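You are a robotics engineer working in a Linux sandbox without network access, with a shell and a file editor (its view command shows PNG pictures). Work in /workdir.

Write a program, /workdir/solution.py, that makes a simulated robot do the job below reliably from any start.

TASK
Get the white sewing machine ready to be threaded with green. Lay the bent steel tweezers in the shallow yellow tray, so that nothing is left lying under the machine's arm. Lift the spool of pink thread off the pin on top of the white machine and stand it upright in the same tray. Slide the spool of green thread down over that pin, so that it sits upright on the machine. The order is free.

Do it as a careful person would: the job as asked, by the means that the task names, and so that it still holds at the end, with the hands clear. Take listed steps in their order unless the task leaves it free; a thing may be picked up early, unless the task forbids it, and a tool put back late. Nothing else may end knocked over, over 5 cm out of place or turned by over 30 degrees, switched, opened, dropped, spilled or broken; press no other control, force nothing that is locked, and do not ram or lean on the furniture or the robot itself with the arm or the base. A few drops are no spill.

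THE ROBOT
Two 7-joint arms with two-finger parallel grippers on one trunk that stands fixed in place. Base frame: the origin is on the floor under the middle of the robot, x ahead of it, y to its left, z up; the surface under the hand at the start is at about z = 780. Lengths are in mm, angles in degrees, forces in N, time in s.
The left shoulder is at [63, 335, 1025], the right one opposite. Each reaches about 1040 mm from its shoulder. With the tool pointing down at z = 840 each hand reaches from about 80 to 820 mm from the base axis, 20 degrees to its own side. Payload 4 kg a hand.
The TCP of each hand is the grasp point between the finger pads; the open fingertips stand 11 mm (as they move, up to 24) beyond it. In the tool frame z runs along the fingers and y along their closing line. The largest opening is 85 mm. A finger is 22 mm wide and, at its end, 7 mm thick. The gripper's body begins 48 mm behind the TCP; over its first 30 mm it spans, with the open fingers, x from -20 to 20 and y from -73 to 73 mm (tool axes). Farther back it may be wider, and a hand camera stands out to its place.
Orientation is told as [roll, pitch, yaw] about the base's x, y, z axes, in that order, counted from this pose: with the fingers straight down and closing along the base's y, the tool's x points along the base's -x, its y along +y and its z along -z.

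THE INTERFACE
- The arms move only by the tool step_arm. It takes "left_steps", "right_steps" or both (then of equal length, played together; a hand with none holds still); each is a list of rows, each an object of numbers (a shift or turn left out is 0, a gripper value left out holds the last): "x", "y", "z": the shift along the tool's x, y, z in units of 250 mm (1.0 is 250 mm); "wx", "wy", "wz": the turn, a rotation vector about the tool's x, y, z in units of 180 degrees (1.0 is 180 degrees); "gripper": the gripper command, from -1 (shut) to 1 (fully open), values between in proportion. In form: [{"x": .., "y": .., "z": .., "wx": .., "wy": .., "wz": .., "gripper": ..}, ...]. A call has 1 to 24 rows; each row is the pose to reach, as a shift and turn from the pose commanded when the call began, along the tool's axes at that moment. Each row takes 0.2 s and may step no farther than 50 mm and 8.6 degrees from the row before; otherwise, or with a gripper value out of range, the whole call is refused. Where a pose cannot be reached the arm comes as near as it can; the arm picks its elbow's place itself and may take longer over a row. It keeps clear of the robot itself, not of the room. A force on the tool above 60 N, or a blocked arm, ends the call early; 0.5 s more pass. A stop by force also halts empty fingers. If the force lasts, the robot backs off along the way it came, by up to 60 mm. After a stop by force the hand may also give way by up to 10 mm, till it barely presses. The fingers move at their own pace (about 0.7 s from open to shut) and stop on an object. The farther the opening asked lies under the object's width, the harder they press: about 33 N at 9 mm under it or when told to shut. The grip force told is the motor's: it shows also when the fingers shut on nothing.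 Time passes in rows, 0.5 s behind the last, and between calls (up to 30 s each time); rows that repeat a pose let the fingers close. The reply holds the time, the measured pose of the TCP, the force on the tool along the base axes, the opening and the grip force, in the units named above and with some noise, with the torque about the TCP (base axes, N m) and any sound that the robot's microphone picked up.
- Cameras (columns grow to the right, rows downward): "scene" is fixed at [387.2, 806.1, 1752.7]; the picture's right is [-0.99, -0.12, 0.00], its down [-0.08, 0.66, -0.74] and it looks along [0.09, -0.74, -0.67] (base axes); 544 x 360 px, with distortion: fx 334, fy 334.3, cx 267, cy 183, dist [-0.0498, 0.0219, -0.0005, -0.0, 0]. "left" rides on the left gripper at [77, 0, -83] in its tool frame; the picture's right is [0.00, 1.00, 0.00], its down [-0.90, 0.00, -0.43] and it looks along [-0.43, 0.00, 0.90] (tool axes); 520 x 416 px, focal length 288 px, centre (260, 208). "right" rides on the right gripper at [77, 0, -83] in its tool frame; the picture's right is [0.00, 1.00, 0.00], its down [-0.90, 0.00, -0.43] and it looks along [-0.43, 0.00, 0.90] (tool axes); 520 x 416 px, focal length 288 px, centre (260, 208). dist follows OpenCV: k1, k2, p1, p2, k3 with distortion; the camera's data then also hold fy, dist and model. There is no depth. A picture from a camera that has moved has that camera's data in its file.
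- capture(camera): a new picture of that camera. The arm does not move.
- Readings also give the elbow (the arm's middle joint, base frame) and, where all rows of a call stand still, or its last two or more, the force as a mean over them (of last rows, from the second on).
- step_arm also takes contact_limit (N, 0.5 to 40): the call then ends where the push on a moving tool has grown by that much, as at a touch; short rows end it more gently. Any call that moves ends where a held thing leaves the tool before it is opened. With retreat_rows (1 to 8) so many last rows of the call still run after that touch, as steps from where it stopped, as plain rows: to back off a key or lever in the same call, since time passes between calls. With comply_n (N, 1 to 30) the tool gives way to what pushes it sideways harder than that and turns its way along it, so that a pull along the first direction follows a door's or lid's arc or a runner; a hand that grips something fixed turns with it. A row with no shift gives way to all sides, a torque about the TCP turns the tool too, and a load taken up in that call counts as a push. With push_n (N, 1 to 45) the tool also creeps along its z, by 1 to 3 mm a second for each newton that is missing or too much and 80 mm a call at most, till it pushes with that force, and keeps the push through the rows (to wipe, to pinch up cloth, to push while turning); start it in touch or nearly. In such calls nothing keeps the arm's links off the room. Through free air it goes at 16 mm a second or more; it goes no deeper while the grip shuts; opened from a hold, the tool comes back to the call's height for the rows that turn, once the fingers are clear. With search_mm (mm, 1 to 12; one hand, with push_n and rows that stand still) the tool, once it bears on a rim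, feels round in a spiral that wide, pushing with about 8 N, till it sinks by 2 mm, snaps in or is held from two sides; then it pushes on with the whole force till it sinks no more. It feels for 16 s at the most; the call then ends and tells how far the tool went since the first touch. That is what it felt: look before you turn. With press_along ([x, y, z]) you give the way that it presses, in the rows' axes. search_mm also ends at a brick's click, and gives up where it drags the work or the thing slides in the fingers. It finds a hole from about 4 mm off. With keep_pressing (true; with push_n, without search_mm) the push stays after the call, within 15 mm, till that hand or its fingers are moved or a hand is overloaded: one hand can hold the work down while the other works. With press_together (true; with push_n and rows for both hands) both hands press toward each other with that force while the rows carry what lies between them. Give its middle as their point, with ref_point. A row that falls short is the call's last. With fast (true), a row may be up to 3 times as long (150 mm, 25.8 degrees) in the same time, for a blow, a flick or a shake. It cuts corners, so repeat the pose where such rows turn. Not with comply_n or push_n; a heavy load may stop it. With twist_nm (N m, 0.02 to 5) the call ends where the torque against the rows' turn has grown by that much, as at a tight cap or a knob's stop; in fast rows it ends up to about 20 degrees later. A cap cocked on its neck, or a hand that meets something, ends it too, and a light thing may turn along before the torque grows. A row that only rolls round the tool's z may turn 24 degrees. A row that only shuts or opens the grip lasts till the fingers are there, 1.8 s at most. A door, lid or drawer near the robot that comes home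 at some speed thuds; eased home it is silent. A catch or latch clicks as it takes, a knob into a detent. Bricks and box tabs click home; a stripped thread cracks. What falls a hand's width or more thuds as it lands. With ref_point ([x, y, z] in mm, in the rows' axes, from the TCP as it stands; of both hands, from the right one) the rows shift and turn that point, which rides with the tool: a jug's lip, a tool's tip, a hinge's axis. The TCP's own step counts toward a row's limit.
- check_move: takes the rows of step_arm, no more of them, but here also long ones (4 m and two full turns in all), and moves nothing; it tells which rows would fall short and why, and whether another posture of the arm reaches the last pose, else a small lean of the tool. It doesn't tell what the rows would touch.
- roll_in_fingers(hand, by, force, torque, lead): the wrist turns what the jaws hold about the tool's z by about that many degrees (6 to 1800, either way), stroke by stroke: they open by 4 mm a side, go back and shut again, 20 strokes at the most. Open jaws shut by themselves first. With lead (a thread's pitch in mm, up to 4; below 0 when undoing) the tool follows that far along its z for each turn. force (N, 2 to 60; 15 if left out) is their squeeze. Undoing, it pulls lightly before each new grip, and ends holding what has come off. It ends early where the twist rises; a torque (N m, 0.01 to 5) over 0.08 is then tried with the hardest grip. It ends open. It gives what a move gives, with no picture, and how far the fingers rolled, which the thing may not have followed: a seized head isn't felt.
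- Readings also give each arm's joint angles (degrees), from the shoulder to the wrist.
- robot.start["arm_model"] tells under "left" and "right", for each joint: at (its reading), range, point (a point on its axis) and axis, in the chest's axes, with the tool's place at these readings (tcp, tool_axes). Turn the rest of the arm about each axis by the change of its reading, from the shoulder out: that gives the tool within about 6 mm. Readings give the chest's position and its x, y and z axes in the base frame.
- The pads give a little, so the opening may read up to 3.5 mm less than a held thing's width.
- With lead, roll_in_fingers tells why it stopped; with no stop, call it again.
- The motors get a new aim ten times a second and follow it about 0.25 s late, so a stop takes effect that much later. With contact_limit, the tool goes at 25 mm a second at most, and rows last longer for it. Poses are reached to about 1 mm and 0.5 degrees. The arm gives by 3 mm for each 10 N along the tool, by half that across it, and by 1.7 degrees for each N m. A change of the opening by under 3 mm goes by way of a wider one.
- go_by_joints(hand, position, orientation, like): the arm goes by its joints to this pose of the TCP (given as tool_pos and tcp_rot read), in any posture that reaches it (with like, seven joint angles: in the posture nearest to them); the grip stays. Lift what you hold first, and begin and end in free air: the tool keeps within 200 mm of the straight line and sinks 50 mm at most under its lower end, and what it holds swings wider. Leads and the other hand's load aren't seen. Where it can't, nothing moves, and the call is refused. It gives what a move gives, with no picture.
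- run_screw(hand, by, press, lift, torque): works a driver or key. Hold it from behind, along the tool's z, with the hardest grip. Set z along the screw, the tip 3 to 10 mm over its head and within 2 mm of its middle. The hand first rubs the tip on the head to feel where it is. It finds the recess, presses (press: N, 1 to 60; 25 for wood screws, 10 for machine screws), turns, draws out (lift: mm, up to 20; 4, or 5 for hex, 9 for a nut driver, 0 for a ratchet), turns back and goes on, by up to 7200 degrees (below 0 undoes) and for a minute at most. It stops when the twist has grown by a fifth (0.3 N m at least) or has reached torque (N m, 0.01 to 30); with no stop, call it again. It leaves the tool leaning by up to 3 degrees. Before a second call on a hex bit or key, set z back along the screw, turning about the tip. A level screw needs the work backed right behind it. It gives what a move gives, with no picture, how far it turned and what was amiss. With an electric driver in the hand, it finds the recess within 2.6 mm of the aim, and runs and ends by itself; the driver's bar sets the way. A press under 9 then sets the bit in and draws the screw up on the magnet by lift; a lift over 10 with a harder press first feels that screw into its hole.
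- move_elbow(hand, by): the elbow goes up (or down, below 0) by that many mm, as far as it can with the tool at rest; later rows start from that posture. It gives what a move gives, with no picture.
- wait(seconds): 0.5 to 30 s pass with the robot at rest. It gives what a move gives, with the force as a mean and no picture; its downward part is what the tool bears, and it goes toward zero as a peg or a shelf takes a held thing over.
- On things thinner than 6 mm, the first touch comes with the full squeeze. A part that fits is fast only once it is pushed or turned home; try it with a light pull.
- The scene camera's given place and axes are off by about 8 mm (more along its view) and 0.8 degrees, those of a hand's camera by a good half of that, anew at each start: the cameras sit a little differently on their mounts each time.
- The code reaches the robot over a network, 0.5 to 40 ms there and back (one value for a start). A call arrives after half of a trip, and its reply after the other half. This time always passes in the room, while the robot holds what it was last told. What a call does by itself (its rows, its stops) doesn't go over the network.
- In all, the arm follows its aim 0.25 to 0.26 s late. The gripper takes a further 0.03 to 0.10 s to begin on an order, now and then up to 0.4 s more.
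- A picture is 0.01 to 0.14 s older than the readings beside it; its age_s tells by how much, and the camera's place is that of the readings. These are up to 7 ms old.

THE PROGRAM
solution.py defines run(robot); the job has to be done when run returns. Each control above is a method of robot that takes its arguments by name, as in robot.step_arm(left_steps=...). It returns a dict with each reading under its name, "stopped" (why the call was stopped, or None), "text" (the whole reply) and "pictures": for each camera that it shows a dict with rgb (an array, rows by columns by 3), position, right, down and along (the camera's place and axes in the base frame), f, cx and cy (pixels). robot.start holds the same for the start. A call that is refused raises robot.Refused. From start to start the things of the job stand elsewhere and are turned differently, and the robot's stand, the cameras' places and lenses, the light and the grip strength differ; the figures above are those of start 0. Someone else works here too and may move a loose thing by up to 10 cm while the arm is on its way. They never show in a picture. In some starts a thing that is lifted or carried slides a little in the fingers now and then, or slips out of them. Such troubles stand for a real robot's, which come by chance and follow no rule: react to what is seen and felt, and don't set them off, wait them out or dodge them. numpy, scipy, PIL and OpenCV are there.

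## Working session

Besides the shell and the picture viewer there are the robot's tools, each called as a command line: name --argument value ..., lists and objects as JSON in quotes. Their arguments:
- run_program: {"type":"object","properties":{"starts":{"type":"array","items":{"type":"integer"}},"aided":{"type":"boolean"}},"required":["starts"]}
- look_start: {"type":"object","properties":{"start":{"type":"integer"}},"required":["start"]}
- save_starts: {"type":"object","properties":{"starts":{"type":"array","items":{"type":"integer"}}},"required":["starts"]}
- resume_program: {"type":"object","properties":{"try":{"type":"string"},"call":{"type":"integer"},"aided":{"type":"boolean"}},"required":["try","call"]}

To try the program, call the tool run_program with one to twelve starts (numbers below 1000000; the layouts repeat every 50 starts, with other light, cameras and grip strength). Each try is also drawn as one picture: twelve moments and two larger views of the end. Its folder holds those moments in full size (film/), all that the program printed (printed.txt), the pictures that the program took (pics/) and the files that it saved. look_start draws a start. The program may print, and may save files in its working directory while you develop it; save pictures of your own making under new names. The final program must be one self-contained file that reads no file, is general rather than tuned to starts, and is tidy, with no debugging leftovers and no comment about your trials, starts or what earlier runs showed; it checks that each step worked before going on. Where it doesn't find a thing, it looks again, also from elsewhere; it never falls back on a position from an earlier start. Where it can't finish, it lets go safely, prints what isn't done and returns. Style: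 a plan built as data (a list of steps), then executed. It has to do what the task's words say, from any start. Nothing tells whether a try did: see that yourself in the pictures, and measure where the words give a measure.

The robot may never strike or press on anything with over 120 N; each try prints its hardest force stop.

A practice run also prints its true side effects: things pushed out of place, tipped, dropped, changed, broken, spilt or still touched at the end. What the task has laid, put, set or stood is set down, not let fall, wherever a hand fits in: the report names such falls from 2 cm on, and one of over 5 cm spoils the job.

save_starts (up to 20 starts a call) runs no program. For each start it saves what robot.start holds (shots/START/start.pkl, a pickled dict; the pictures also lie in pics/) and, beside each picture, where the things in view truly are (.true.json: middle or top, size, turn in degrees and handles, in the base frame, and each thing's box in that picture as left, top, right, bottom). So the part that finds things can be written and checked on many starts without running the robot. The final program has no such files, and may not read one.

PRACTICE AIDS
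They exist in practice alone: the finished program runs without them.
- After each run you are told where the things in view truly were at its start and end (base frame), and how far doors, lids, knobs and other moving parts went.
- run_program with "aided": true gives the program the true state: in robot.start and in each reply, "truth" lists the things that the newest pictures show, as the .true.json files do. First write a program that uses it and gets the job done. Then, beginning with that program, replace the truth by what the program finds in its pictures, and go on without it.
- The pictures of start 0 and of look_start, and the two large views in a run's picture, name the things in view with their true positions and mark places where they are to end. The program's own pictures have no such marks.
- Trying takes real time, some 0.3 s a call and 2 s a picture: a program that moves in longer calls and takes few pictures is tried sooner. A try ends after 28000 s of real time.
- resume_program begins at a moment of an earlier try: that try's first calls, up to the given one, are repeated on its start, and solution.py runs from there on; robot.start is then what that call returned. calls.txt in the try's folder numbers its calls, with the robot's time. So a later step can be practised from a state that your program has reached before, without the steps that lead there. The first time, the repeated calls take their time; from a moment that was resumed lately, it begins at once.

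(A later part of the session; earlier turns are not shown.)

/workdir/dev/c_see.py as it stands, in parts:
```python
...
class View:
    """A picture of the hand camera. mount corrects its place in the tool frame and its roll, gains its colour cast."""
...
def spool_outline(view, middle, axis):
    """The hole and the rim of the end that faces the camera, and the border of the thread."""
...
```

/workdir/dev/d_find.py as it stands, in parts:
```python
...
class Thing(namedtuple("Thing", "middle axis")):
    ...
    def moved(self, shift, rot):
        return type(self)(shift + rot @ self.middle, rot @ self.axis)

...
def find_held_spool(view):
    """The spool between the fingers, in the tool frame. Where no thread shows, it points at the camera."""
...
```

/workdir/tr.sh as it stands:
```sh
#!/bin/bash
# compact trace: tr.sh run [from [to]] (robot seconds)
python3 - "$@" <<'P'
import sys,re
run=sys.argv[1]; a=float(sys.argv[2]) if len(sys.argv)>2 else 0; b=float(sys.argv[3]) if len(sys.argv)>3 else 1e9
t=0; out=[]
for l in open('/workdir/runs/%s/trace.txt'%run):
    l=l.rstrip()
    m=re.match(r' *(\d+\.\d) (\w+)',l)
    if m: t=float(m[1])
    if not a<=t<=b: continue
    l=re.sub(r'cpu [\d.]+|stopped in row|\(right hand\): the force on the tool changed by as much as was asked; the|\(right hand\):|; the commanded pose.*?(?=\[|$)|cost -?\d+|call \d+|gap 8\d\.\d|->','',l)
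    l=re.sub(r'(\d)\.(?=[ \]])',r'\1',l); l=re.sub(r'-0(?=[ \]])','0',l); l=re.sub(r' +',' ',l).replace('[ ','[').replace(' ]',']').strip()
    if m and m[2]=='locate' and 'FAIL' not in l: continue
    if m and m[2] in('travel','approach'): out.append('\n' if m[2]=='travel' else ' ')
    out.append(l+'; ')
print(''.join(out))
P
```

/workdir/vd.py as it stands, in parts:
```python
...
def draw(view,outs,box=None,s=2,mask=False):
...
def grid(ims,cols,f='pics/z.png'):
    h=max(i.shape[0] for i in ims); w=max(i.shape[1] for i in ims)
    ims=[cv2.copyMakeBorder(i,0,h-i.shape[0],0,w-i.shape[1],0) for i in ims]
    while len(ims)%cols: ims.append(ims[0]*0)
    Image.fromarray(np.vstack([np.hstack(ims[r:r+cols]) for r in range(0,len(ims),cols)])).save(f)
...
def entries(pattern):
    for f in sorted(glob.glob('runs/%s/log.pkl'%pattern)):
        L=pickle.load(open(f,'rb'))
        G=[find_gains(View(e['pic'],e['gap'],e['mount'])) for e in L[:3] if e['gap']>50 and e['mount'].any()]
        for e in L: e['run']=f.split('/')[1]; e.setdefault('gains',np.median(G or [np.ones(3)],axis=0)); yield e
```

run_program --starts '[200,201,202,206,207,208,214,216,218,222,223,224]' --aided true

```text
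start 200: the program ran to its end; ended at 446 s after 162 calls; force stops 0; side effects: none; picture: runs/047_start200/film.png
truly, at the start (base frame, mm): bent tweezers middle [818.0, 25.0, 865.0], turned 62.0 degrees; empty parts tray top [520.0, 280.0, 782.0], turned -90.0 degrees; thread spool middle [852.0, -105.0, 1093.0], turned 96.0 degrees; thread spool middle [352.0, 61.0, 801.0], turned 13.0 degrees; front machine spool pin top [852.0, -105.0, 1071.0], turned -90.0 degrees; sewing pedal middle [671.0, -330.0, 810.0], turned to -0.0 degrees (shut 0.0, open 10.0)
truly, at the end (base frame, mm): bent tweezers middle [523.0, 282.0, 787.0], turned 57.0 degrees; empty parts tray top [521.0, 281.0, 782.0], turned -90.0 degrees; thread spool middle [509.0, 315.0, 804.0], turned 26.0 degrees; thread spool middle [853.0, -104.0, 1093.0], turned -60.0 degrees; front machine spool pin top [852.0, -105.0, 1071.0], turned -90.0 degrees
truly, parts that move: sewing pedal turns from 0 (shut) to 10 (open) degrees: -0 at the start, -0 to -0 on the way, -0 at the end; front machine stitch dial turns from 0 (shut) to 180 (open) degrees: 0 at the start, 0 to 0 on the way, 0 at the end; front machine bobbin winder slides from 0 (shut) to 10 (open) mm: 0 at the start, 0 to 0 on the way, 0 at the end; front machine stitch length dial turns from 0 (shut) to 120 (open) degrees: 40 at the start, 40 to 40 on the way, 40 at the end; front machine tension dial turns from 0 (shut) to 200 (open) degrees: 80 at the start, 80 to 80 on the way, 80 at the end; front machine handwheel turns from 0 (shut) to 360 (open) degrees: -0 at the start, -0 to -0 on the way, 0 at the end; front machine reverse lever slides from 0 (shut) to 13 (open) mm: -0 at the start, -0 to -0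 on the way, -0 at the end; tweezers leg turns from 0 (shut) to 3 (open) degrees: -0 at the start, -0 to 3.1 on the way, -0 at the end
Trying to stand the pink spool in the tray: things keep moving.
Trying to stand the pink spool in the tray: the fingers missed the pink spool.
The job is done.

start 201: the program ran to its end; ended at 463 s after 163 calls; force stops 0; side effects: none; picture: runs/047_start201/film.png
truly, at the start (base frame, mm): bent tweezers middle [768.0, -26.0, 865.0], turned 62.0 degrees; empty parts tray top [470.0, 230.0, 782.0], turned -90.0 degrees; thread spool middle [802.0, -155.0, 1093.0], turned 96.0 degrees; thread spool middle [386.0, 22.0, 801.0], turned -5.0 degrees; front machine spool pin top [802.0, -155.0, 1071.0], turned -90.0 degrees; front machine stitch dial middle [696.0, -158.0, 1010.0], turned to 0.0 degrees (shut 0.0, open 180.0); front machine bobbin winder middle [756.0, -128.0, 1076.0], slid to 0.0 (shut 0.0, open 10.0); front machine tension dial middle [758.0, -12.0, 1073.0], turned to 80.0 degrees (shut 0.0, open 200.0)
truly, at the end (base frame, mm): bent tweezers middle [474.0, 231.0, 787.0], turned 57.0 degrees; empty parts tray top [470.0, 230.0, 782.0], turned -90.0 degrees; thread spool middle [443.0, 252.0, 804.0], turned 137.0 degrees; thread spool middle [803.0, -155.0, 1093.0], turned 92.0 degrees; front machine spool pin top [802.0, -155.0, 1071.0], turned -90.0 degrees; front machine stitch dial middle [696.0, -158.0, 1010.0], turned to 0.0 degrees (shut 0.0, open 180.0); front machine bobbin winder middle [756.0, -128.0, 1076.0], slid to 0.0 (shut 0.0, open 10.0)
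truly, parts that move: front machine stitch dial turns from 0 (shut) to 180 (open) degrees: 0 at the start, 0 to 0 on the way, 0 at the end; front machine bobbin winder slides from 0 (shut) to 10 (open) mm: 0 at the start, 0 to 0 on the way, 0 at the end; front machine tension dial turns from 0 (shut) to 200 (open) degrees: 80 at the start, 79.7 to 80 on the way, 79.7 at the end; front machine stitch length dial turns from 0 (shut) to 120 (open) degrees: 40 at the start, 40 to 40 on the way, 40 at the end; front machine handwheel turns from 0 (shut) to 360 (open) degrees: -0 at the start, -0 to -0 on the way, -0 at the end; front machine reverse lever slides from 0 (shut) to 13 (open) mm: -0 at the start, -0 to -0 on the way, -0 at the end; tweezers leg turns from 0 (shut) to 3 (open) degrees: -0 at the start, -0 to 3.1 on the way, -0 at the end; rear machine stitch dial turns from 0 (shut) to 180 (open) degrees: 0 at the start, 0 to 0 on the way, 0 at the end
Trying to slide the green spool over the pin: the fingers lost the green spool.
Trying to slide the green spool over the pin: the green spool has to be laid down and taken anew.
The job is done.

start 202: the program ran to its end; ended at 302 s after 116 calls; force stops 0; side effects: none; picture: runs/047_start202/film.png
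truly, at the start (base frame, mm): bent tweezers middle [818.0, -25.0, 865.0], turned 62.0 degrees; empty parts tray top [520.0, 230.0, 782.0], turned -90.0 degrees; thread spool middle [852.0, -155.0, 1093.0], turned 96.0 degrees; thread spool middle [379.0, 119.0, 801.0], turned 91.0 degrees; front machine spool pin top [852.0, -155.0, 1071.0], turned -90.0 degrees
truly, at the end (base frame, mm): bent tweezers middle [523.0, 233.0, 787.0], turned 57.0 degrees; empty parts tray top [520.0, 230.0, 782.0], turned -90.0 degrees; thread spool middle [507.0, 264.0, 804.0], turned -174.0 degrees; thread spool middle [852.0, -154.0, 1093.0], turned 10.0 degrees; front machine spool pin top [852.0, -155.0, 1071.0], turned -90.0 degrees
truly, parts that move: front machine stitch dial turns from 0 (shut) to 180 (open) degrees: 0 at the start, 0 to 0 on the way, 0 at the end; front machine bobbin winder slides from 0 (shut) to 10 (open) mm: 0 at the start, 0 to 0 on the way, 0 at the end; front machine stitch length dial turns from 0 (shut) to 120 (open) degrees: 40 at the start, 40 to 40 on the way, 40 at the end; front machine tension dial turns from 0 (shut) to 200 (open) degrees: 80 at the start, 80 to 80 on the way, 80 at the end; front machine handwheel turns from 0 (shut) to 360 (open) degrees: -0 at the start, -0 to -0 on the way, -0 at the end; front machine reverse lever slides from 0 (shut) to 13 (open) mm: -0 at the start, -0 to -0 on the way, -0 at the end; tweezers leg turns from 0 (shut) to 3 (open) degrees: -0 at the start, -0 to 3.1 on the way, -0 at the end; rear machine stitch dial turns from 0 (shut) to 180 (open) degrees: 0 at the start, 0 to 0 on the way, 0 at the end
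The job is done.

start 206: the program ran to its end; ended at 414 s after 147 calls; force stops 0; side effects: none; picture: runs/047_start206/film.png
truly, at the start (base frame, mm): bent tweezers middle [668.0, -126.0, 865.0], turned 62.0 degrees; empty parts tray top [370.0, 130.0, 782.0], turned -90.0 degrees; thread spool middle [702.0, -255.0, 1093.0], turned 96.0 degrees; thread spool middle [274.0, -88.0, 801.0], turned 149.0 degrees; front machine spool pin top [702.0, -255.0, 1071.0], turned -90.0 degrees; front machine stitch dial middle [596.0, -258.0, 1010.0], turned to 0.0 degrees (shut 0.0, open 180.0); denim swatch middle [523.0, 356.0, 781.0]; front machine bobbin winder middle [656.0, -228.0, 1076.0], slid to 0.0 (shut 0.0, open 10.0); front machine tension dial middle [658.0, -112.0, 1073.0], turned to 80.0 degrees (shut 0.0, open 200.0); front machine take-up lever middle [641.0, -69.0, 1047.0], slid to 0.0 (shut 0.0, open 46.0); calico swatch middle [524.0, 217.0, 780.0]; empty parts tray middle [370.0, 130.0, 789.0], turned -90.0 degrees; cotton swatch middle [533.0, 496.0, 780.0]; front machine stitch length dial middle [596.0, -258.0, 944.0], turned to 40.0 degrees (shut 0.0, open 120.0); lint brush middle [630.0, 221.0, 784.0], turned -78.0 degrees
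truly, at the end (base frame, mm): bent tweezers middle [368.0, 126.0, 787.0], turned 57.0 degrees; empty parts tray top [369.0, 130.0, 782.0], turned -90.0 degrees; thread spool middle [356.0, 164.0, 804.0], turned 154.0 degrees; thread spool middle [703.0, -255.0, 1093.0], turned 66.0 degrees; front machine spool pin top [702.0, -255.0, 1071.0], turned -90.0 degrees; front machine tension dial middle [658.0, -112.0, 1073.0], turned to 80.0 degrees (shut 0.0, open 200.0); front machine bobbin winder middle [656.0, -228.0, 1076.0], slid to 0.0 (shut 0.0, open 10.0); front machine stitch dial middle [596.0, -258.0, 1010.0], turned to 0.0 degrees (shut 0.0, open 180.0); front machine stitch length dial middle [596.0, -258.0, 944.0], turned to 40.0 degrees (shut 0.0, open 120.0); front machine handwheel middle [666.0, -328.0, 1000.0], turned to -0.0 degrees (shut 0.0, open 360.0)
truly, parts that move: front machine stitch dial turns from 0 (shut) to 180 (open) degrees: 0 at the start, 0 to 0 on the way, 0 at the end; front machine bobbin winder slides from 0 (shut) to 10 (open) mm: 0 at the start, 0 to 0 on the way, 0 at the end; front machine tension dial turns from 0 (shut) to 200 (open) degrees: 80 at the start, 80 to 80 on the way, 80 at the end; front machine take-up lever slides from 0 (shut) to 46 (open) mm: 0 at the start, 0 to 0 on the way, 0 at the end; front machine stitch length dial turns from 0 (shut) to 120 (open) degrees: 40 at the start, 40 to 40 on the way, 40 at the end; front machine handwheel turns from 0 (shut) to 360 (open) degrees: -0 at the start, -0 to -0 on the way, -0 at the end; front machine reverse lever slides from 0 (shut) to 13 (open) mm: -0 at the start, -0 to -0 on the way, -0 at the end; tweezers leg turns from 0 (shut) to 3 (open) degrees: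 -0 at the start, -0 to 3.1 on the way, -0 at the end
The job is done.

start 207: the program ran to its end; ended at 322 s after 118 calls; force stops 0; side effects: none; picture: runs/047_start207/film.png
truly, at the start (base frame, mm): bent tweezers middle [668.0, -25.0, 865.0], turned 62.0 degrees; empty parts tray top [370.0, 230.0, 782.0], turned -90.0 degrees; thread spool middle [702.0, -155.0, 1093.0], turned 96.0 degrees; thread spool middle [285.0, 185.0, 801.0], turned 89.0 degrees; front machine spool pin top [702.0, -155.0, 1071.0], turned -90.0 degrees; front machine stitch dial middle [596.0, -158.0, 1010.0], turned to 0.0 degrees (shut 0.0, open 180.0); front machine handwheel middle [666.0, -227.0, 1000.0], turned to -0.0 degrees (shut 0.0, open 360.0); front machine stitch length dial middle [596.0, -158.0, 944.0], turned to 40.0 degrees (shut 0.0, open 120.0); sewing pedal middle [521.0, -380.0, 810.0], turned to -0.0 degrees (shut 0.0, open 10.0); front machine reverse lever middle [595.0, -158.0, 890.0], slid to -0.0 (shut 0.0, open 13.0); foot control middle [530.0, -380.0, 791.0], turned -90.0 degrees; front machine power switch middle [646.0, -223.0, 834.0], turned to -0.0 degrees (shut 0.0, open 24.0); front machine tension dial middle [658.0, -12.0, 1073.0], turned to 80.0 degrees (shut 0.0, open 200.0); sewing machine middle [657.0, -52.0, 949.0], turned -90.0 degrees
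truly, at the end (base frame, mm): bent tweezers middle [373.0, 231.0, 787.0], turned 57.0 degrees; empty parts tray top [370.0, 231.0, 782.0], turned -90.0 degrees; thread spool middle [357.0, 264.0, 804.0], turned -180.0 degrees; thread spool middle [703.0, -155.0, 1093.0], turned 18.0 degrees; front machine spool pin top [702.0, -155.0, 1071.0], turned -90.0 degrees; front machine bobbin winder middle [656.0, -128.0, 1076.0], slid to 0.0 (shut 0.0, open 10.0); front machine stitch dial middle [596.0, -158.0, 1010.0], turned to 0.0 degrees (shut 0.0, open 180.0); front machine tension dial middle [658.0, -12.0, 1073.0], turned to 80.0 degrees (shut 0.0, open 200.0); front machine stitch length dial middle [596.0, -158.0, 944.0], turned to 40.0 degrees (shut 0.0, open 120.0); front machine handwheel middle [666.0, -227.0, 1000.0], turned to 0.0 degrees (shut 0.0, open 360.0)
truly, parts that move: front machine stitch dial turns from 0 (shut) to 180 (open) degrees: 0 at the start, 0 to 0 on the way, 0 at the end; front machine handwheel turns from 0 (shut) to 360 (open) degrees: -0 at the start, -0 to -0 on the way, 0 at the end; front machine stitch length dial turns from 0 (shut) to 120 (open) degrees: 40 at the start, 40 to 40 on the way, 40 at the end; sewing pedal turns from 0 (shut) to 10 (open) degrees: -0 at the start, -0 to -0 on the way, -0 at the end; front machine reverse lever slides from 0 (shut) to 13 (open) mm: -0 at the start, -0 to -0 on the way, -0 at the end; front machine power switch turns from 0 (shut) to 24 (open) degrees: -0 at the start, -0 to -0 on the way, -0 at the end; front machine tension dial turns from 0 (shut) to 200 (open) degrees: 80 at the start, 80 to 80 on the way, 80 at the end; front machine bobbin winder slides from 0 (shut)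 to 10 (open) mm: 0 at the start, 0 to 0 on the way, 0 at the end
The job is done.

start 208: the program ran to its end; ended at 321 s after 120 calls; force stops 0; side effects: none; picture: runs/047_start208/film.png
truly, at the start (base frame, mm): bent tweezers middle [718.0, -76.0, 865.0], turned 62.0 degrees; empty parts tray top [420.0, 180.0, 782.0], turned -90.0 degrees; thread spool middle [752.0, -205.0, 1093.0], turned 96.0 degrees; thread spool middle [380.0, -213.0, 801.0], turned -147.0 degrees; front machine spool pin top [752.0, -205.0, 1071.0], turned -90.0 degrees; front machine stitch dial middle [646.0, -208.0, 1010.0], turned to 0.0 degrees (shut 0.0, open 180.0); front machine bobbin winder middle [706.0, -178.0, 1076.0], slid to 0.0 (shut 0.0, open 10.0); front machine tension dial middle [708.0, -62.0, 1073.0], turned to 80.0 degrees (shut 0.0, open 200.0)
truly, at the end (base frame, mm): bent tweezers middle [424.0, 183.0, 787.0], turned 57.0 degrees; empty parts tray top [420.0, 181.0, 782.0], turned -90.0 degrees; thread spool middle [406.0, 212.0, 804.0], turned -180.0 degrees; thread spool middle [753.0, -205.0, 1093.0], turned 144.0 degrees; front machine spool pin top [752.0, -205.0, 1071.0], turned -90.0 degrees; front machine bobbin winder middle [706.0, -178.0, 1076.0], slid to 0.0 (shut 0.0, open 10.0); front machine stitch dial middle [646.0, -208.0, 1010.0], turned to 0.0 degrees (shut 0.0, open 180.0); front machine tension dial middle [708.0, -62.0, 1073.0], turned to 80.0 degrees (shut 0.0, open 200.0); front machine stitch length dial middle [646.0, -208.0, 944.0], turned to 40.0 degrees (shut 0.0, open 120.0)
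truly, parts that move: front machine stitch dial turns from 0 (shut) to 180 (open) degrees: 0 at the start, 0 to 0 on the way, 0 at the end; front machine bobbin winder slides from 0 (shut) to 10 (open) mm: 0 at the start, 0 to 0 on the way, 0 at the end; front machine tension dial turns from 0 (shut) to 200 (open) degrees: 80 at the start, 80 to 80 on the way, 80 at the end; front machine stitch length dial turns from 0 (shut) to 120 (open) degrees: 40 at the start, 40 to 40 on the way, 40 at the end; front machine handwheel turns from 0 (shut) to 360 (open) degrees: -0 at the start, -0 to -0 on the way, -0 at the end; front machine reverse lever slides from 0 (shut) to 13 (open) mm: -0 at the start, -0 to -0 on the way, -0 at the end; tweezers leg turns from 0 (shut) to 3 (open) degrees: -0 at the start, -0 to 3.1 on the way, -0 at the end; front machine presser foot slides from 0 (shut) to 9 (open) mm: -0 at the start, -0 to -0 on the way, -0 at the end
The job is done.

start 214: the program ran to its end; ended at 312 s after 116 calls; force stops 0; side effects: none; picture: runs/047_start214/film.png
truly, at the start (base frame, mm): bent tweezers middle [818.0, -76.0, 865.0], turned 62.0 degrees; empty parts tray top [520.0, 180.0, 782.0], turned -90.0 degrees; thread spool middle [852.0, -205.0, 1093.0], turned 96.0 degrees; thread spool middle [581.0, -1.0, 801.0], turned 66.0 degrees; front machine spool pin top [852.0, -205.0, 1071.0], turned -90.0 degrees
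truly, at the end (base frame, mm): bent tweezers middle [523.0, 180.0, 787.0], turned 57.0 degrees; empty parts tray top [520.0, 180.0, 782.0], turned -90.0 degrees; thread spool middle [852.0, -205.0, 1093.0], turned 24.0 degrees; front machine spool pin top [852.0, -205.0, 1071.0], turned -90.0 degrees
truly, parts that move: front machine stitch dial turns from 0 (shut) to 180 (open) degrees: 0 at the start, 0 to 0 on the way, 0 at the end; front machine bobbin winder slides from 0 (shut) to 10 (open) mm: 0 at the start, 0 to 0 on the way, 0 at the end; front machine stitch length dial turns from 0 (shut) to 120 (open) degrees: 40 at the start, 40 to 40 on the way, 40 at the end; front machine tension dial turns from 0 (shut) to 200 (open) degrees: 80 at the start, 80 to 80 on the way, 80 at the end; front machine handwheel turns from 0 (shut) to 360 (open) degrees: -0 at the start, -0 to -0 on the way, -0 at the end; front machine reverse lever slides from 0 (shut) to 13 (open) mm: -0 at the start, -0 to -0 on the way, -0 at the end; tweezers leg turns from 0 (shut) to 3 (open) degrees: -0 at the start, -0 to 3.1 on the way, -0 at the end; rear machine stitch dial turns from 0 (shut) to 180 (open) degrees: 0 at the start, 0 to 0 on the way, 0 at the end
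The job is done.

start 216: the program ran to its end; ended at 296 s after 119 calls; force stops 0; side effects: none; picture: runs/047_start216/film.png
truly, at the start (base frame, mm): bent tweezers middle [768.0, -126.0, 865.0], turned 62.0 degrees; empty parts tray top [470.0, 130.0, 782.0], turned -90.0 degrees; thread spool middle [802.0, -255.0, 1093.0], turned 96.0 degrees; thread spool middle [489.0, -282.0, 801.0], turned 118.0 degrees; front machine spool pin top [802.0, -255.0, 1071.0], turned -90.0 degrees
truly, at the end (base frame, mm): bent tweezers middle [473.0, 131.0, 787.0], turned 58.0 degrees; empty parts tray top [471.0, 131.0, 782.0], turned -90.0 degrees; thread spool middle [458.0, 165.0, 804.0], turned 156.0 degrees; thread spool middle [803.0, -255.0, 1093.0], turned 57.0 degrees; front machine spool pin top [802.0, -255.0, 1071.0], turned -90.0 degrees; front machine tension dial middle [758.0, -112.0, 1073.0], turned to 80.0 degrees (shut 0.0, open 200.0); front machine stitch dial middle [696.0, -258.0, 1010.0], turned to 0.0 degrees (shut 0.0, open 180.0); front machine bobbin winder middle [756.0, -228.0, 1076.0], slid to 0.0 (shut 0.0, open 10.0)
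truly, parts that move: front machine tension dial turns from 0 (shut) to 200 (open) degrees: 80 at the start, 80 to 80 on the way, 80 at the end; front machine stitch dial turns from 0 (shut) to 180 (open) degrees: 0 at the start, 0 to 0 on the way, 0 at the end; front machine bobbin winder slides from 0 (shut) to 10 (open) mm: 0 at the start, 0 to 0 on the way, 0 at the end; front machine stitch length dial turns from 0 (shut) to 120 (open) degrees: 40 at the start, 40 to 40 on the way, 40 at the end; front machine reverse lever slides from 0 (shut) to 13 (open) mm: -0 at the start, -0 to -0 on the way, -0 at the end; front machine handwheel turns from 0 (shut) to 360 (open) degrees: -0 at the start, -0 to -0 on the way, -0 at the end; tweezers leg turns from 0 (shut) to 3 (open) degrees: -0 at the start, -0 to 3.1 on the way, -0 at the end; front machine presser foot slides from 0 (shut) to 9 (open) mm: -0 at the start, -0 to -0 on the way, -0 at the end
The job is done.

start 218: the program ran to its end; ended at 306 s after 118 calls; force stops 0; side effects: none; picture: runs/047_start218/film.png
truly, at the start (base frame, mm): bent tweezers middle [818.0, -76.0, 865.0], turned 62.0 degrees; empty parts tray top [520.0, 180.0, 782.0], turned -90.0 degrees; thread spool middle [852.0, -205.0, 1093.0], turned 96.0 degrees; thread spool middle [404.0, 151.0, 801.0], turned -164.0 degrees; front machine spool pin top [852.0, -205.0, 1071.0], turned -90.0 degrees
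truly, at the end (base frame, mm): bent tweezers middle [522.0, 181.0, 787.0], turned 57.0 degrees; empty parts tray top [520.0, 180.0, 782.0], turned -90.0 degrees; thread spool middle [508.0, 212.0, 804.0], turned -174.0 degrees; thread spool middle [853.0, -205.0, 1093.0], turned 124.0 degrees; front machine spool pin top [852.0, -205.0, 1071.0], turned -90.0 degrees
truly, parts that move: front machine stitch dial turns from 0 (shut) to 180 (open) degrees: 0 at the start, 0 to 0 on the way, 0 at the end; front machine bobbin winder slides from 0 (shut) to 10 (open) mm: 0 at the start, 0 to 0 on the way, 0 at the end; front machine stitch length dial turns from 0 (shut) to 120 (open) degrees: 40 at the start, 40 to 40 on the way, 40 at the end; front machine tension dial turns from 0 (shut) to 200 (open) degrees: 80 at the start, 80 to 80 on the way, 80 at the end; front machine handwheel turns from 0 (shut) to 360 (open) degrees: -0 at the start, -0 to -0 on the way, -0 at the end; front machine reverse lever slides from 0 (shut) to 13 (open) mm: -0 at the start, -0 to -0 on the way, -0 at the end; tweezers leg turns from 0 (shut) to 3 (open) degrees: -0 at the start, -0 to 3.1 on the way, -0 at the end; rear machine stitch dial turns from 0 (shut) to 180 (open) degrees: 0 at the start, 0 to 0 on the way, 0 at the end
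The job is done.

start 222: the program ran to its end; ended at 463 s after 165 calls; force stops 0; side effects: none; picture: runs/047_start222/film.png
truly, at the start (base frame, mm): bent tweezers middle [668.0, -126.0, 865.0], turned 62.0 degrees; empty parts tray top [370.0, 130.0, 782.0], turned -90.0 degrees; thread spool middle [702.0, -255.0, 1093.0], turned 96.0 degrees; thread spool middle [236.0, 136.0, 801.0], turned 78.0 degrees; front machine spool pin top [702.0, -255.0, 1071.0], turned -90.0 degrees; front machine tension dial middle [658.0, -112.0, 1073.0], turned to 80.0 degrees (shut 0.0, open 200.0); front machine bobbin winder middle [656.0, -228.0, 1076.0], slid to 0.0 (shut 0.0, open 10.0); front machine stitch dial middle [596.0, -258.0, 1010.0], turned to 0.0 degrees (shut 0.0, open 180.0); front machine stitch length dial middle [596.0, -258.0, 944.0], turned to 40.0 degrees (shut 0.0, open 120.0)
truly, at the end (base frame, mm): bent tweezers middle [371.0, 134.0, 787.0], turned 123.0 degrees; empty parts tray top [370.0, 130.0, 782.0], turned -89.0 degrees; thread spool middle [382.0, 164.0, 804.0], turned -13.0 degrees; thread spool middle [703.0, -254.0, 1093.0], turned -27.0 degrees; front machine spool pin top [702.0, -255.0, 1071.0], turned -90.0 degrees; front machine tension dial middle [658.0, -112.0, 1073.0], turned to 80.0 degrees (shut 0.0, open 200.0); front machine bobbin winder middle [656.0, -228.0, 1076.0], slid to 0.0 (shut 0.0, open 10.0); front machine stitch dial middle [596.0, -258.0, 1010.0], turned to 0.0 degrees (shut 0.0, open 180.0); front machine stitch length dial middle [596.0, -258.0, 944.0], turned to 40.0 degrees (shut 0.0, open 120.0); front machine handwheel middle [666.0, -328.0, 1000.0], turned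 to -0.0 degrees (shut 0.0, open 360.0)
truly, parts that move: front machine tension dial turns from 0 (shut) to 200 (open) degrees: 80 at the start, 80 to 80 on the way, 80 at the end; front machine bobbin winder slides from 0 (shut) to 10 (open) mm: 0 at the start, 0 to 0 on the way, 0 at the end; front machine stitch dial turns from 0 (shut) to 180 (open) degrees: 0 at the start, 0 to 0 on the way, 0 at the end; front machine stitch length dial turns from 0 (shut) to 120 (open) degrees: 40 at the start, 40 to 40 on the way, 40 at the end; front machine handwheel turns from 0 (shut) to 360 (open) degrees: -0 at the start, -0 to -0 on the way, -0 at the end; front machine reverse lever slides from 0 (shut) to 13 (open) mm: -0 at the start, -0 to -0 on the way, -0 at the end; tweezers leg turns from 0 (shut) to 3 (open) degrees: -0 at the start, -0 to 3.1 on the way, -0 at the end; front machine bobbin cover slides from 0 (shut) to 32 (open) mm: 0 at the start, 0 to 0 on the way, 0 at the end
Trying to stand the pink spool in the tray: there is no clear way to the tray.
The job is done.

start 223: the program ran to its end; ended at 316 s after 117 calls; force stops 0; side effects: none; picture: runs/047_start223/film.png
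truly, at the start (base frame, mm): bent tweezers middle [768.0, -126.0, 865.0], turned 62.0 degrees; empty parts tray top [470.0, 130.0, 782.0], turned -90.0 degrees; thread spool middle [802.0, -255.0, 1093.0], turned 96.0 degrees; thread spool middle [322.0, -43.0, 801.0], turned -169.0 degrees; front machine spool pin top [802.0, -255.0, 1071.0], turned -90.0 degrees
truly, at the end (base frame, mm): bent tweezers middle [473.0, 131.0, 787.0], turned 57.0 degrees; empty parts tray top [470.0, 130.0, 782.0], turned -90.0 degrees; thread spool middle [486.0, 98.0, 804.0], turned 90.0 degrees; thread spool middle [803.0, -255.0, 1093.0], turned 120.0 degrees; front machine spool pin top [802.0, -255.0, 1071.0], turned -90.0 degrees; front machine tension dial middle [758.0, -112.0, 1073.0], turned to 80.0 degrees (shut 0.0, open 200.0); front machine stitch dial middle [696.0, -258.0, 1010.0], turned to 0.0 degrees (shut 0.0, open 180.0); front machine bobbin winder middle [756.0, -228.0, 1076.0], slid to -0.0 (shut 0.0, open 10.0)
truly, parts that move: front machine tension dial turns from 0 (shut) to 200 (open) degrees: 80 at the start, 80 to 80 on the way, 80 at the end; front machine stitch dial turns from 0 (shut) to 180 (open) degrees: 0 at the start, 0 to 0 on the way, 0 at the end; front machine bobbin winder slides from 0 (shut) to 10 (open) mm: 0 at the start, 0 to 0 on the way, -0 at the end; front machine stitch length dial turns from 0 (shut) to 120 (open) degrees: 40 at the start, 40 to 40 on the way, 40 at the end; front machine reverse lever slides from 0 (shut) to 13 (open) mm: -0 at the start, -0 to -0 on the way, -0 at the end; front machine handwheel turns from 0 (shut) to 360 (open) degrees: -0 at the start, -0 to -0 on the way, -0 at the end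; tweezers leg turns from 0 (shut) to 3 (open) degrees: -0 at the start, -0 to 3.1 on the way, -0 at the end; front machine presser foot slides from 0 (shut) to 9 (open) mm: -0 at the start, -0 to -0 on the way, -0 at the end
The job is done.

start 224: the program ran to its end; ended at 317 s after 117 calls; force stops 0; side effects: none; picture: runs/047_start224/film.png
truly, at the start (base frame, mm): bent tweezers middle [818.0, -76.0, 865.0], turned 62.0 degrees; empty parts tray top [520.0, 180.0, 782.0], turned -90.0 degrees; thread spool middle [852.0, -205.0, 1093.0], turned 96.0 degrees; thread spool middle [508.0, -114.0, 801.0], turned -84.0 degrees; front machine spool pin top [852.0, -205.0, 1071.0], turned -90.0 degrees
truly, at the end (base frame, mm): bent tweezers middle [522.0, 182.0, 787.0], turned 57.0 degrees; empty parts tray top [520.0, 180.0, 782.0], turned -90.0 degrees; thread spool middle [533.0, 146.0, 804.0], turned 111.0 degrees; thread spool middle [852.0, -205.0, 1093.0], turned -147.0 degrees; front machine spool pin top [852.0, -205.0, 1071.0], turned -90.0 degrees
truly, parts that move: front machine stitch dial turns from 0 (shut) to 180 (open) degrees: 0 at the start, 0 to 0 on the way, 0 at the end; front machine bobbin winder slides from 0 (shut) to 10 (open) mm: 0 at the start, 0 to 0 on the way, 0 at the end; front machine stitch length dial turns from 0 (shut) to 120 (open) degrees: 40 at the start, 40 to 40 on the way, 40 at the end; front machine tension dial turns from 0 (shut) to 200 (open) degrees: 80 at the start, 80 to 80 on the way, 80 at the end; front machine handwheel turns from 0 (shut) to 360 (open) degrees: -0 at the start, -0 to -0 on the way, -0 at the end; front machine reverse lever slides from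 0 (shut) to 13 (open) mm: -0 at the start, -0 to -0 on the way, -0 at the end; tweezers leg turns from 0 (shut) to 3 (open) degrees: -0 at the start, -0 to 3.1 on the way, -0 at the end; front machine presser foot slides from 0 (shut) to 9 (open) mm: -0 at the start, -0 to -0 on the way, -0 at the end
The job is done.
```

```bash
cd /workdir; for a in "200 115 340" "206 40 230" "222 115 340"; do set -- $a; echo "== $1"; ./tr.sh 047_start$1 $2 $3 | sed -E 's/\| (gr|tr) err[^|;]*//g; s/travel //; s/approach/app/' | cut -c1-300; done; ./tr.sh 047_start214 190 230 | cut -c1-200
```

```text
== 200
116.1 lower [517 276 806] -2.6; 117.0 release 18; 
124.3 [505 223 938] yaw 75 dip 66; pic 7; saw tr err[0 0 0] 0 | tw err[-1 0 -1] 1 clarity 0.93; 
134.2 [728 -140 1156] yaw 15 dip 26; pic 8; saw pi err[1 1 -1] 0/0; 
140.1 [784 -131 1168] yaw 20 dip 29; pic 9; saw pi err[1 1 -1] 0/0;  141.2 app pink spool [848 -106 1163] yaw 20 dip 29; shut pink spool gap 27.2 [-5.5 0.1 9.7] [87 0 -50]; pic 10 gap 27.2 hold [-5.5 0 8.3] pi err[0 0 0] 0/0; pic 11 gap 27.2 hold [-5.5 0 8.1] pi err[0 0 0] 0/0; 
178.7 [436 221 900] yaw 15 dip 29; pic 12 gap 26.7 hold [-8.1 0 6.1] pi err[0 -1 0] 0/1; saw tr err[-1 0 0] 0; 
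190.0 [436 248 903] yaw 0 dip 30; pic 13 gap 26.7 hold [-8 0 6] pi err[0 0 1] 0/0; saw tr err[-1 0 0] 0; 
206.2 [507 223 909] yaw 90 dip 34; pic 14 gap 26.7 hold [-8.1 0.1 6.1] pi err[0 0 0] 4/4; saw tr err[0 -1 0] 0; 
220.8 [436 247 903] yaw 0 dip 30; pic 15 gap 26.7 hold [-8 0 6.1] pi err[-1 0 0] 0/1; saw tr err[-1 0 0] 0;  221.9 app tray FAIL things keep moving; 
230.6 [382 -99 901] yaw -45 dip 30; pic 16 gap 26.7 hold [-8.2 -0.1 6.1] pi err[-1 0 0] 0/0; saw;  231.6 app [452 -168 812] yaw -45 dip 31; stop 14 [452.3 -167.4 812.1] [-1 -0.4 0.7] gap 26.7; 242.3 lower [452 -168 812] 0.4; 243.3 release 38.0; 
257.5 [420 -297 897] yaw 75 dip 33; pic 17; saw gr err[0 0 0] 0/0 | pi err[1 0 0] 0/0; 
266.5 [442 -241 877] yaw 80 dip 29; pic 18; saw gr err[0 0 0] 0/0 | pi err[1 0 0] 0/0 ;  267.6 app pink spool [453 -173 872] yaw 80 dip 29; 
286.3 [421 -297 896] yaw 75 dip 33; pic 19; saw gr err[0 0 0] 0/0 | pi err[1 0 0] 0/0; 
295.3 [433 -320 877] yaw 80 dip 29; pic 20; saw gr err[0 0 0] 0/0 | pi err[1 1 0] 0/0;  296.3 app pink spool [444 -251 872] yaw 80 dip 29; shut pink spool gap 27.3 [-7.4 -0.3 9.9] [87 0 -50]; 
323.4 [482 221 909] yaw 75 dip 33; pic 21 gap 27.3 hold [-7.6 0.1 8.7] pi err[0 0 0] 4/4; saw tr err[0 -1 0] 0;  324.4 app tray [507 314 815] yaw 75 dip 33; stop 14 [508.6 314.3 816] [-0.1 0.3 1.3] gap 27.3; 337.9 lower [507 314 815] 1.4; 338.8 release 38.0; 
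== 206

45.8 [324 -397 1009] yaw 90 dip 33; pic 2; saw gr err[-1 0 0] 0/0 ; 
56.4 [370 -6 877] yaw 90 dip 33; pic 3; saw tr err[-1 0 0] 0; 
68.3 [530 -73 923] yaw -14 dip 26; pic 4; saw tw err[-1 1 -2] -2 clarity 0.72; 
82.8 [561 -116 929] yaw -4 dip 25; pic 5; saw tw err[-2 1 -2] 0 clarity 0.85;  83.8 app tweezers [660 -125 883] yaw -4 dip 25; stop 7 [660.3 -124.8 878.5] [0.7 0.8 1.5] gap 57.9; 94.3 lower [660 -125 877] 1.3; shut tweezers gap 1.8 [-13.5 0.3 13] [42 0 91]; 
113.0 [419 51 925] yaw 122 dip 39; pic 6 gap 1.8 hold [-13.5 0.3 13] tw err[2 -3 0] -1; saw tr err[1 -1 0] 0;  114.0 app tray [369 131 825] yaw 123 dip 39; stop 3 [368.7 130.2 822.8] [0.1 -0.1 0.6] gap 1.8; 126.5 lower [369 131 821] 1.5; 127.4 release 18; 
134.1 [353 73 956] yaw 75 dip 66; pic 7; saw tr err[-1 0 0] 0 | tw err[-2 1 -1] 1 clarity 0.99; 
156.8 [365 122 921] yaw 124 dip 90; pic 8; saw gr err[-1 0 0] 0/0 | tw err[-3 5 -1] 0 clarity 0.83;  157.8 app tweezers [363 126 812] yaw 123 dip 90; stop 7 [363.5 125.7 806.3] [0.2 -0.5 0.8] gap 26.2; 171.4 lower [363 126 806] 0.3; shut tweezers gap 8.7 [12 -0.6 20.8] [100 0 0]; 
182.4 [374 137 963] yaw 57 dip 99; pic 9 gap 8.7 hold [12 -0.6 20.8] tw err[3 4 -2] 0; saw tr err[0 0 0] 0;  183.4 app tray [365 122 813] yaw 57 dip 91; stop 4 [364.7 122.2 808.8] [-0.1 -0.6 0.2] gap 8.7; 194.7 lower [365 122 809] -0.6; 195.7 release 18; 
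200.6 [355 74 940] yaw 75 dip 66; pic 10; saw tr err[0 0 0] 0 | tw err[1 0 -1] 0 clarity 0.92; 
212.1 [573 -256 1156] yaw 0 dip 26; pic 11; saw pi err[0 0 -1] 0/0; 
219.0 [632 -281 1168] yaw 20 dip 29; pic 12; saw pi err[0 0 -1] 0/0;  220.0 app pink spool [697 -257 1163] yaw 20 dip 29; shut pink spool gap 27.3 [-6.7 0.6 9.5] [87 0 -50]; pic 13 gap 27.3 hold [-6.1 0 9.7] pi err[1 1 0] 0/0; pic 14 gap 27.3 hold [-6.1 0 9.6] pi err[0 0 0] 0/0; 
== 222

117.6 [426 45 911] yaw 123 dip 35; pic 7 gap 1.6 hold [-13 -0.3 13.2] tw err[0 -3 3] -1; saw gr err[-2 0 0] 0/0 ;  118.6 app tray [372 127 810] yaw 123 dip 27; stop 3 [373.4 126.3 807.3] [0.1 0.6 -0.1] gap 1.6; 130.8 lower [372 127 806] 1.5; 131.7 release 18; 
140.0 [355 73 942] yaw 75 dip 66; pic 8; saw gr err[0 0 0] 0/0 | tw err[-1 -3 -1] 0 clarity 0.89; 
151.6 [580 -289 1156] yaw 15 dip 26; pic 9; saw pi err[2 0 -1] 0/0; 
158.5 [631 -243 1168] yaw -9 dip 29; pic 10; saw pi err[1 -1 -1] 0/0;  159.5 app pink spool [698 -255 1163] yaw -9 dip 29; shut pink spool gap 26.8 [-4.5 1.2 10.3] [87 0 -50]; pic 11 gap 26.8 hold [-4.7 -0.1 8.9] pi err[0 0 0] 0/1; pic 12 gap 26.8 hold [-4.5 0 8.8] pi err[0 0 0] 0/1; 
204.5 [293 162 912] yaw 0 dip 37; pic 13 gap 26.8 hold [-6.5 0.1 11.2] pi err[4 0 -3] 10/3; saw tr err[0 0 0] 0; 
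218.2 [286 62 932] yaw 29 dip 48; pic 14 gap 26.8 hold [1.4 0.1 9.9] pi err[7 4 2] 18/4; saw tr err[0 0 0] 0; REFUSED go_by_joints [222 255 981] [52 25 -24 111 -43 1 11] it found no way there; nothing moved; REFUSED go_by_joints [226 254 978] [53 25 -22 111 -44 1 11] it found no way there; nothing m
235.7 [402 171 956] yaw -150 dip 79; pic 15 gap 26.8 hold [-12.8 -0.2 -5.2] pi err[9 5 9] 67/29 y-150; saw gr err[-2 -1 1] 0/0 ; 
236.8 None;  236.8 app tray FAIL there is no clear way to the tray; 
247.9 [279 -111 889] yaw -75 dip 25; pic 16 gap 26.8 hold [-6.3 0.2 5.1] pi err[-1 1 -1] 21/25; saw; 
253.5 [302 -119 923] yaw -90 dip 46; pic 17 gap 26.8 hold [-9 0 8.3] pi err[0 1 -5] 0/4; saw;  254.5 app [302 -197 814] yaw -90 dip 46; stop 15 [303 -196.8 809.7] [-0.4 0.1 1.3] gap 26.8; 264.8 lower [302 -197 814] -4.1; 265.7 release 38.0; 
279.1 [304 -329 892] yaw 90 dip 33; pic 18; saw pi err[0 1 0] 0/0 ; 
289.1 [329 -269 877] yaw 110 dip 29; pic 19; saw gr err[-2 -1 1] 0/0 | pi err[0 0 0] 0/0 ;  290.1 app pink spool [304 -205 872] yaw 110 dip 29; shut pink spool gap 27.5 [-8 0 9.6] [87 0 -50]; 
322.0 [287 161 910] yaw 0 dip 33; pic 20 gap 27.5 hold [-8.1 0.1 9.8] pi err[0 0 0] 3/4; saw tr err[0 -1 0] 0; 
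191.4 lower [533 146 813] 0.8; 192.4 release 38.0; 
202.2 travel [504 19 899] yaw 75 dip 33; pic 13; saw gr err[1 0 0] 0/0 | pi err[1 3 -3] 0/0 | tr err[0 0 0] 0; 
210.0 travel [550 -131 896] yaw 75 dip 33; pic 14; saw gr err[0 1 0] 0/0 | pi err[1 3 -3] 0/0 | tr err[0 0 0] 0; 
222.7 travel [545 -65 877] yaw 60 dip 29; pic 15; saw gr err[0 0 0] 0/0 | pi err[0 5 -3] 0/0 | tr err[0 0 0] 0;  223.8 approach green spool [579 -6 872] yaw 60 dip 29; shut green spool gap 27.5 [-5.4 
```

View /workdir/runs/047_start214/film.png

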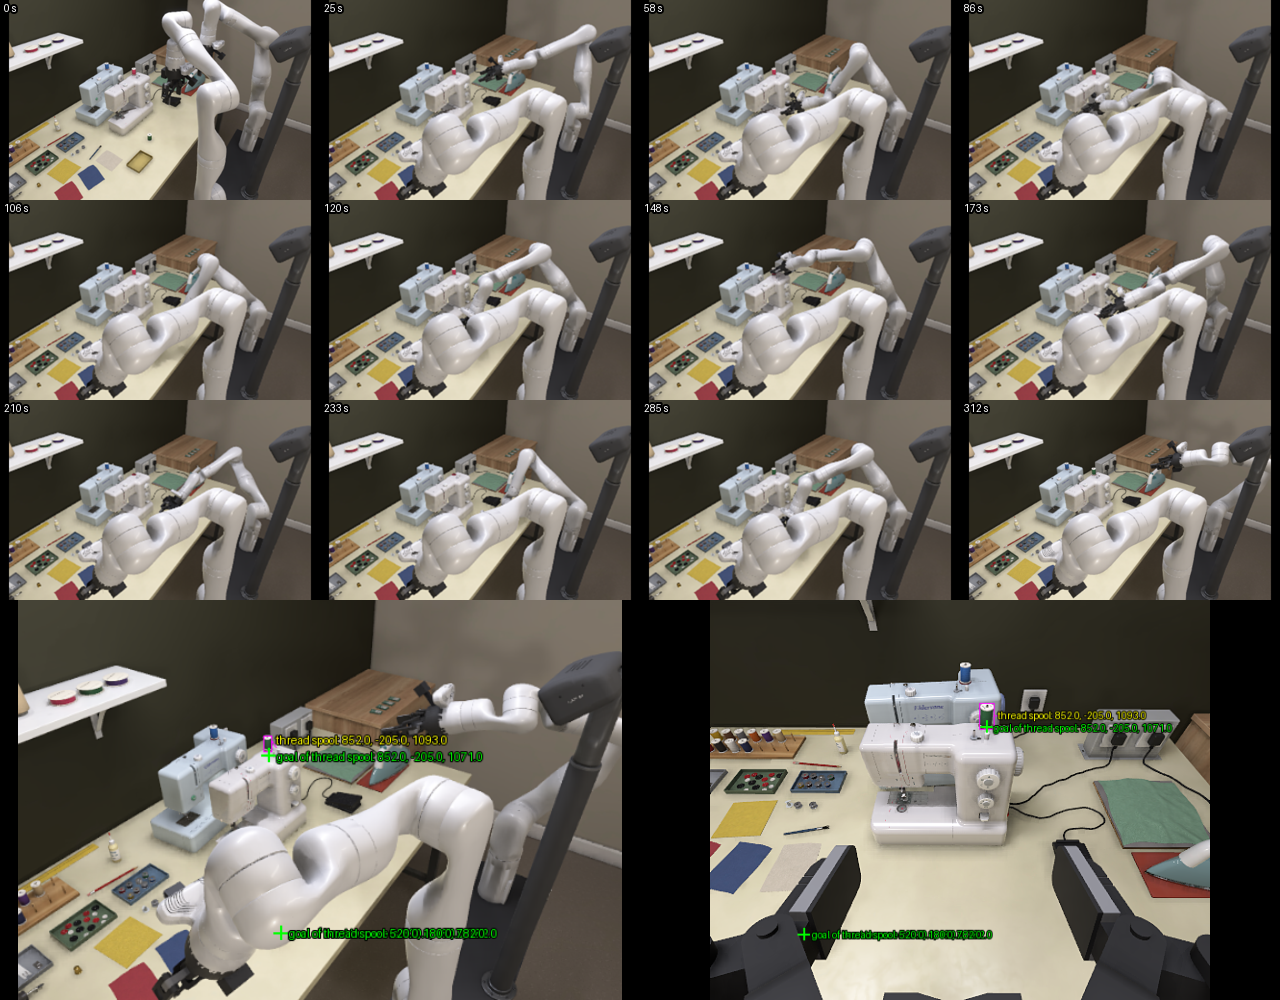

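```bash
cd /workdir; cat > tv23.py <<'P'
from vd import *
import sys
ims=[]
for a in sys.argv[1:]:
    run,idx=a.split(':'); E=list(entries(run))
    for i in map(int,idx.split(',')):
        e=E[i]; v=View(e['pic'],e['gap'],e['mount'],e['gains']); h=find_held_spool(v)
        T=[o for o in e['truth'] if o['name']=='thread spool']; o=min(T,key=lambda o:np.linalg.norm(np.array(o['centre'])-v.tool_pos))
        print(i,h and (h.middle,np.degrees(np.arctan2(-h.axis[2],h.axis[0])).round(1)),'true',v.tool_rot.T@(o['centre']-v.tool_pos),o['tilt'],'dip',np.degrees(np.arctan2(-v.tool_rot[2,2],v.tool_rot[2,0])).round(1))
        oo=h and spool_outline(v,*h.moved(v.tool_pos,v.tool_rot))
        ims.append(draw(v,[oo.pixels[oo.shown]] if h else [],(190,200,140,190),2))
grid(ims,len(ims))
P
python3 tv23.py 047_start222:12,13,14,15,16,17
```

```text
12 (array([-4.53, -0.04,  8.75]), np.float64(29.4)) true [-4.71 -0.78  8.86] 1 dip 29.9
13 (array([-6.47,  0.06, 11.17]), np.float64(48.4)) true [-6.5  -1.1   6.49] 3 dip 37.4
14 (array([1.35, 0.15, 9.87]), np.float64(66.8)) true [-5.55 -0.18  6.59] 4 dip 48.6
15 (array([-12.78,  -0.15,  -5.15]), np.float64(12.2)) true [-5.18  0.94  6.04] 29 dip 79.6
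16 (array([-6.33,  0.2 ,  5.1 ]), np.float64(46.6)) true [-5.5  -0.36  4.84] 25 dip 25.3
17 (array([-9.02,  0.04,  8.34]), np.float64(46.7)) true [-5.69  0.15  5.07] 4 dip 46.5
```

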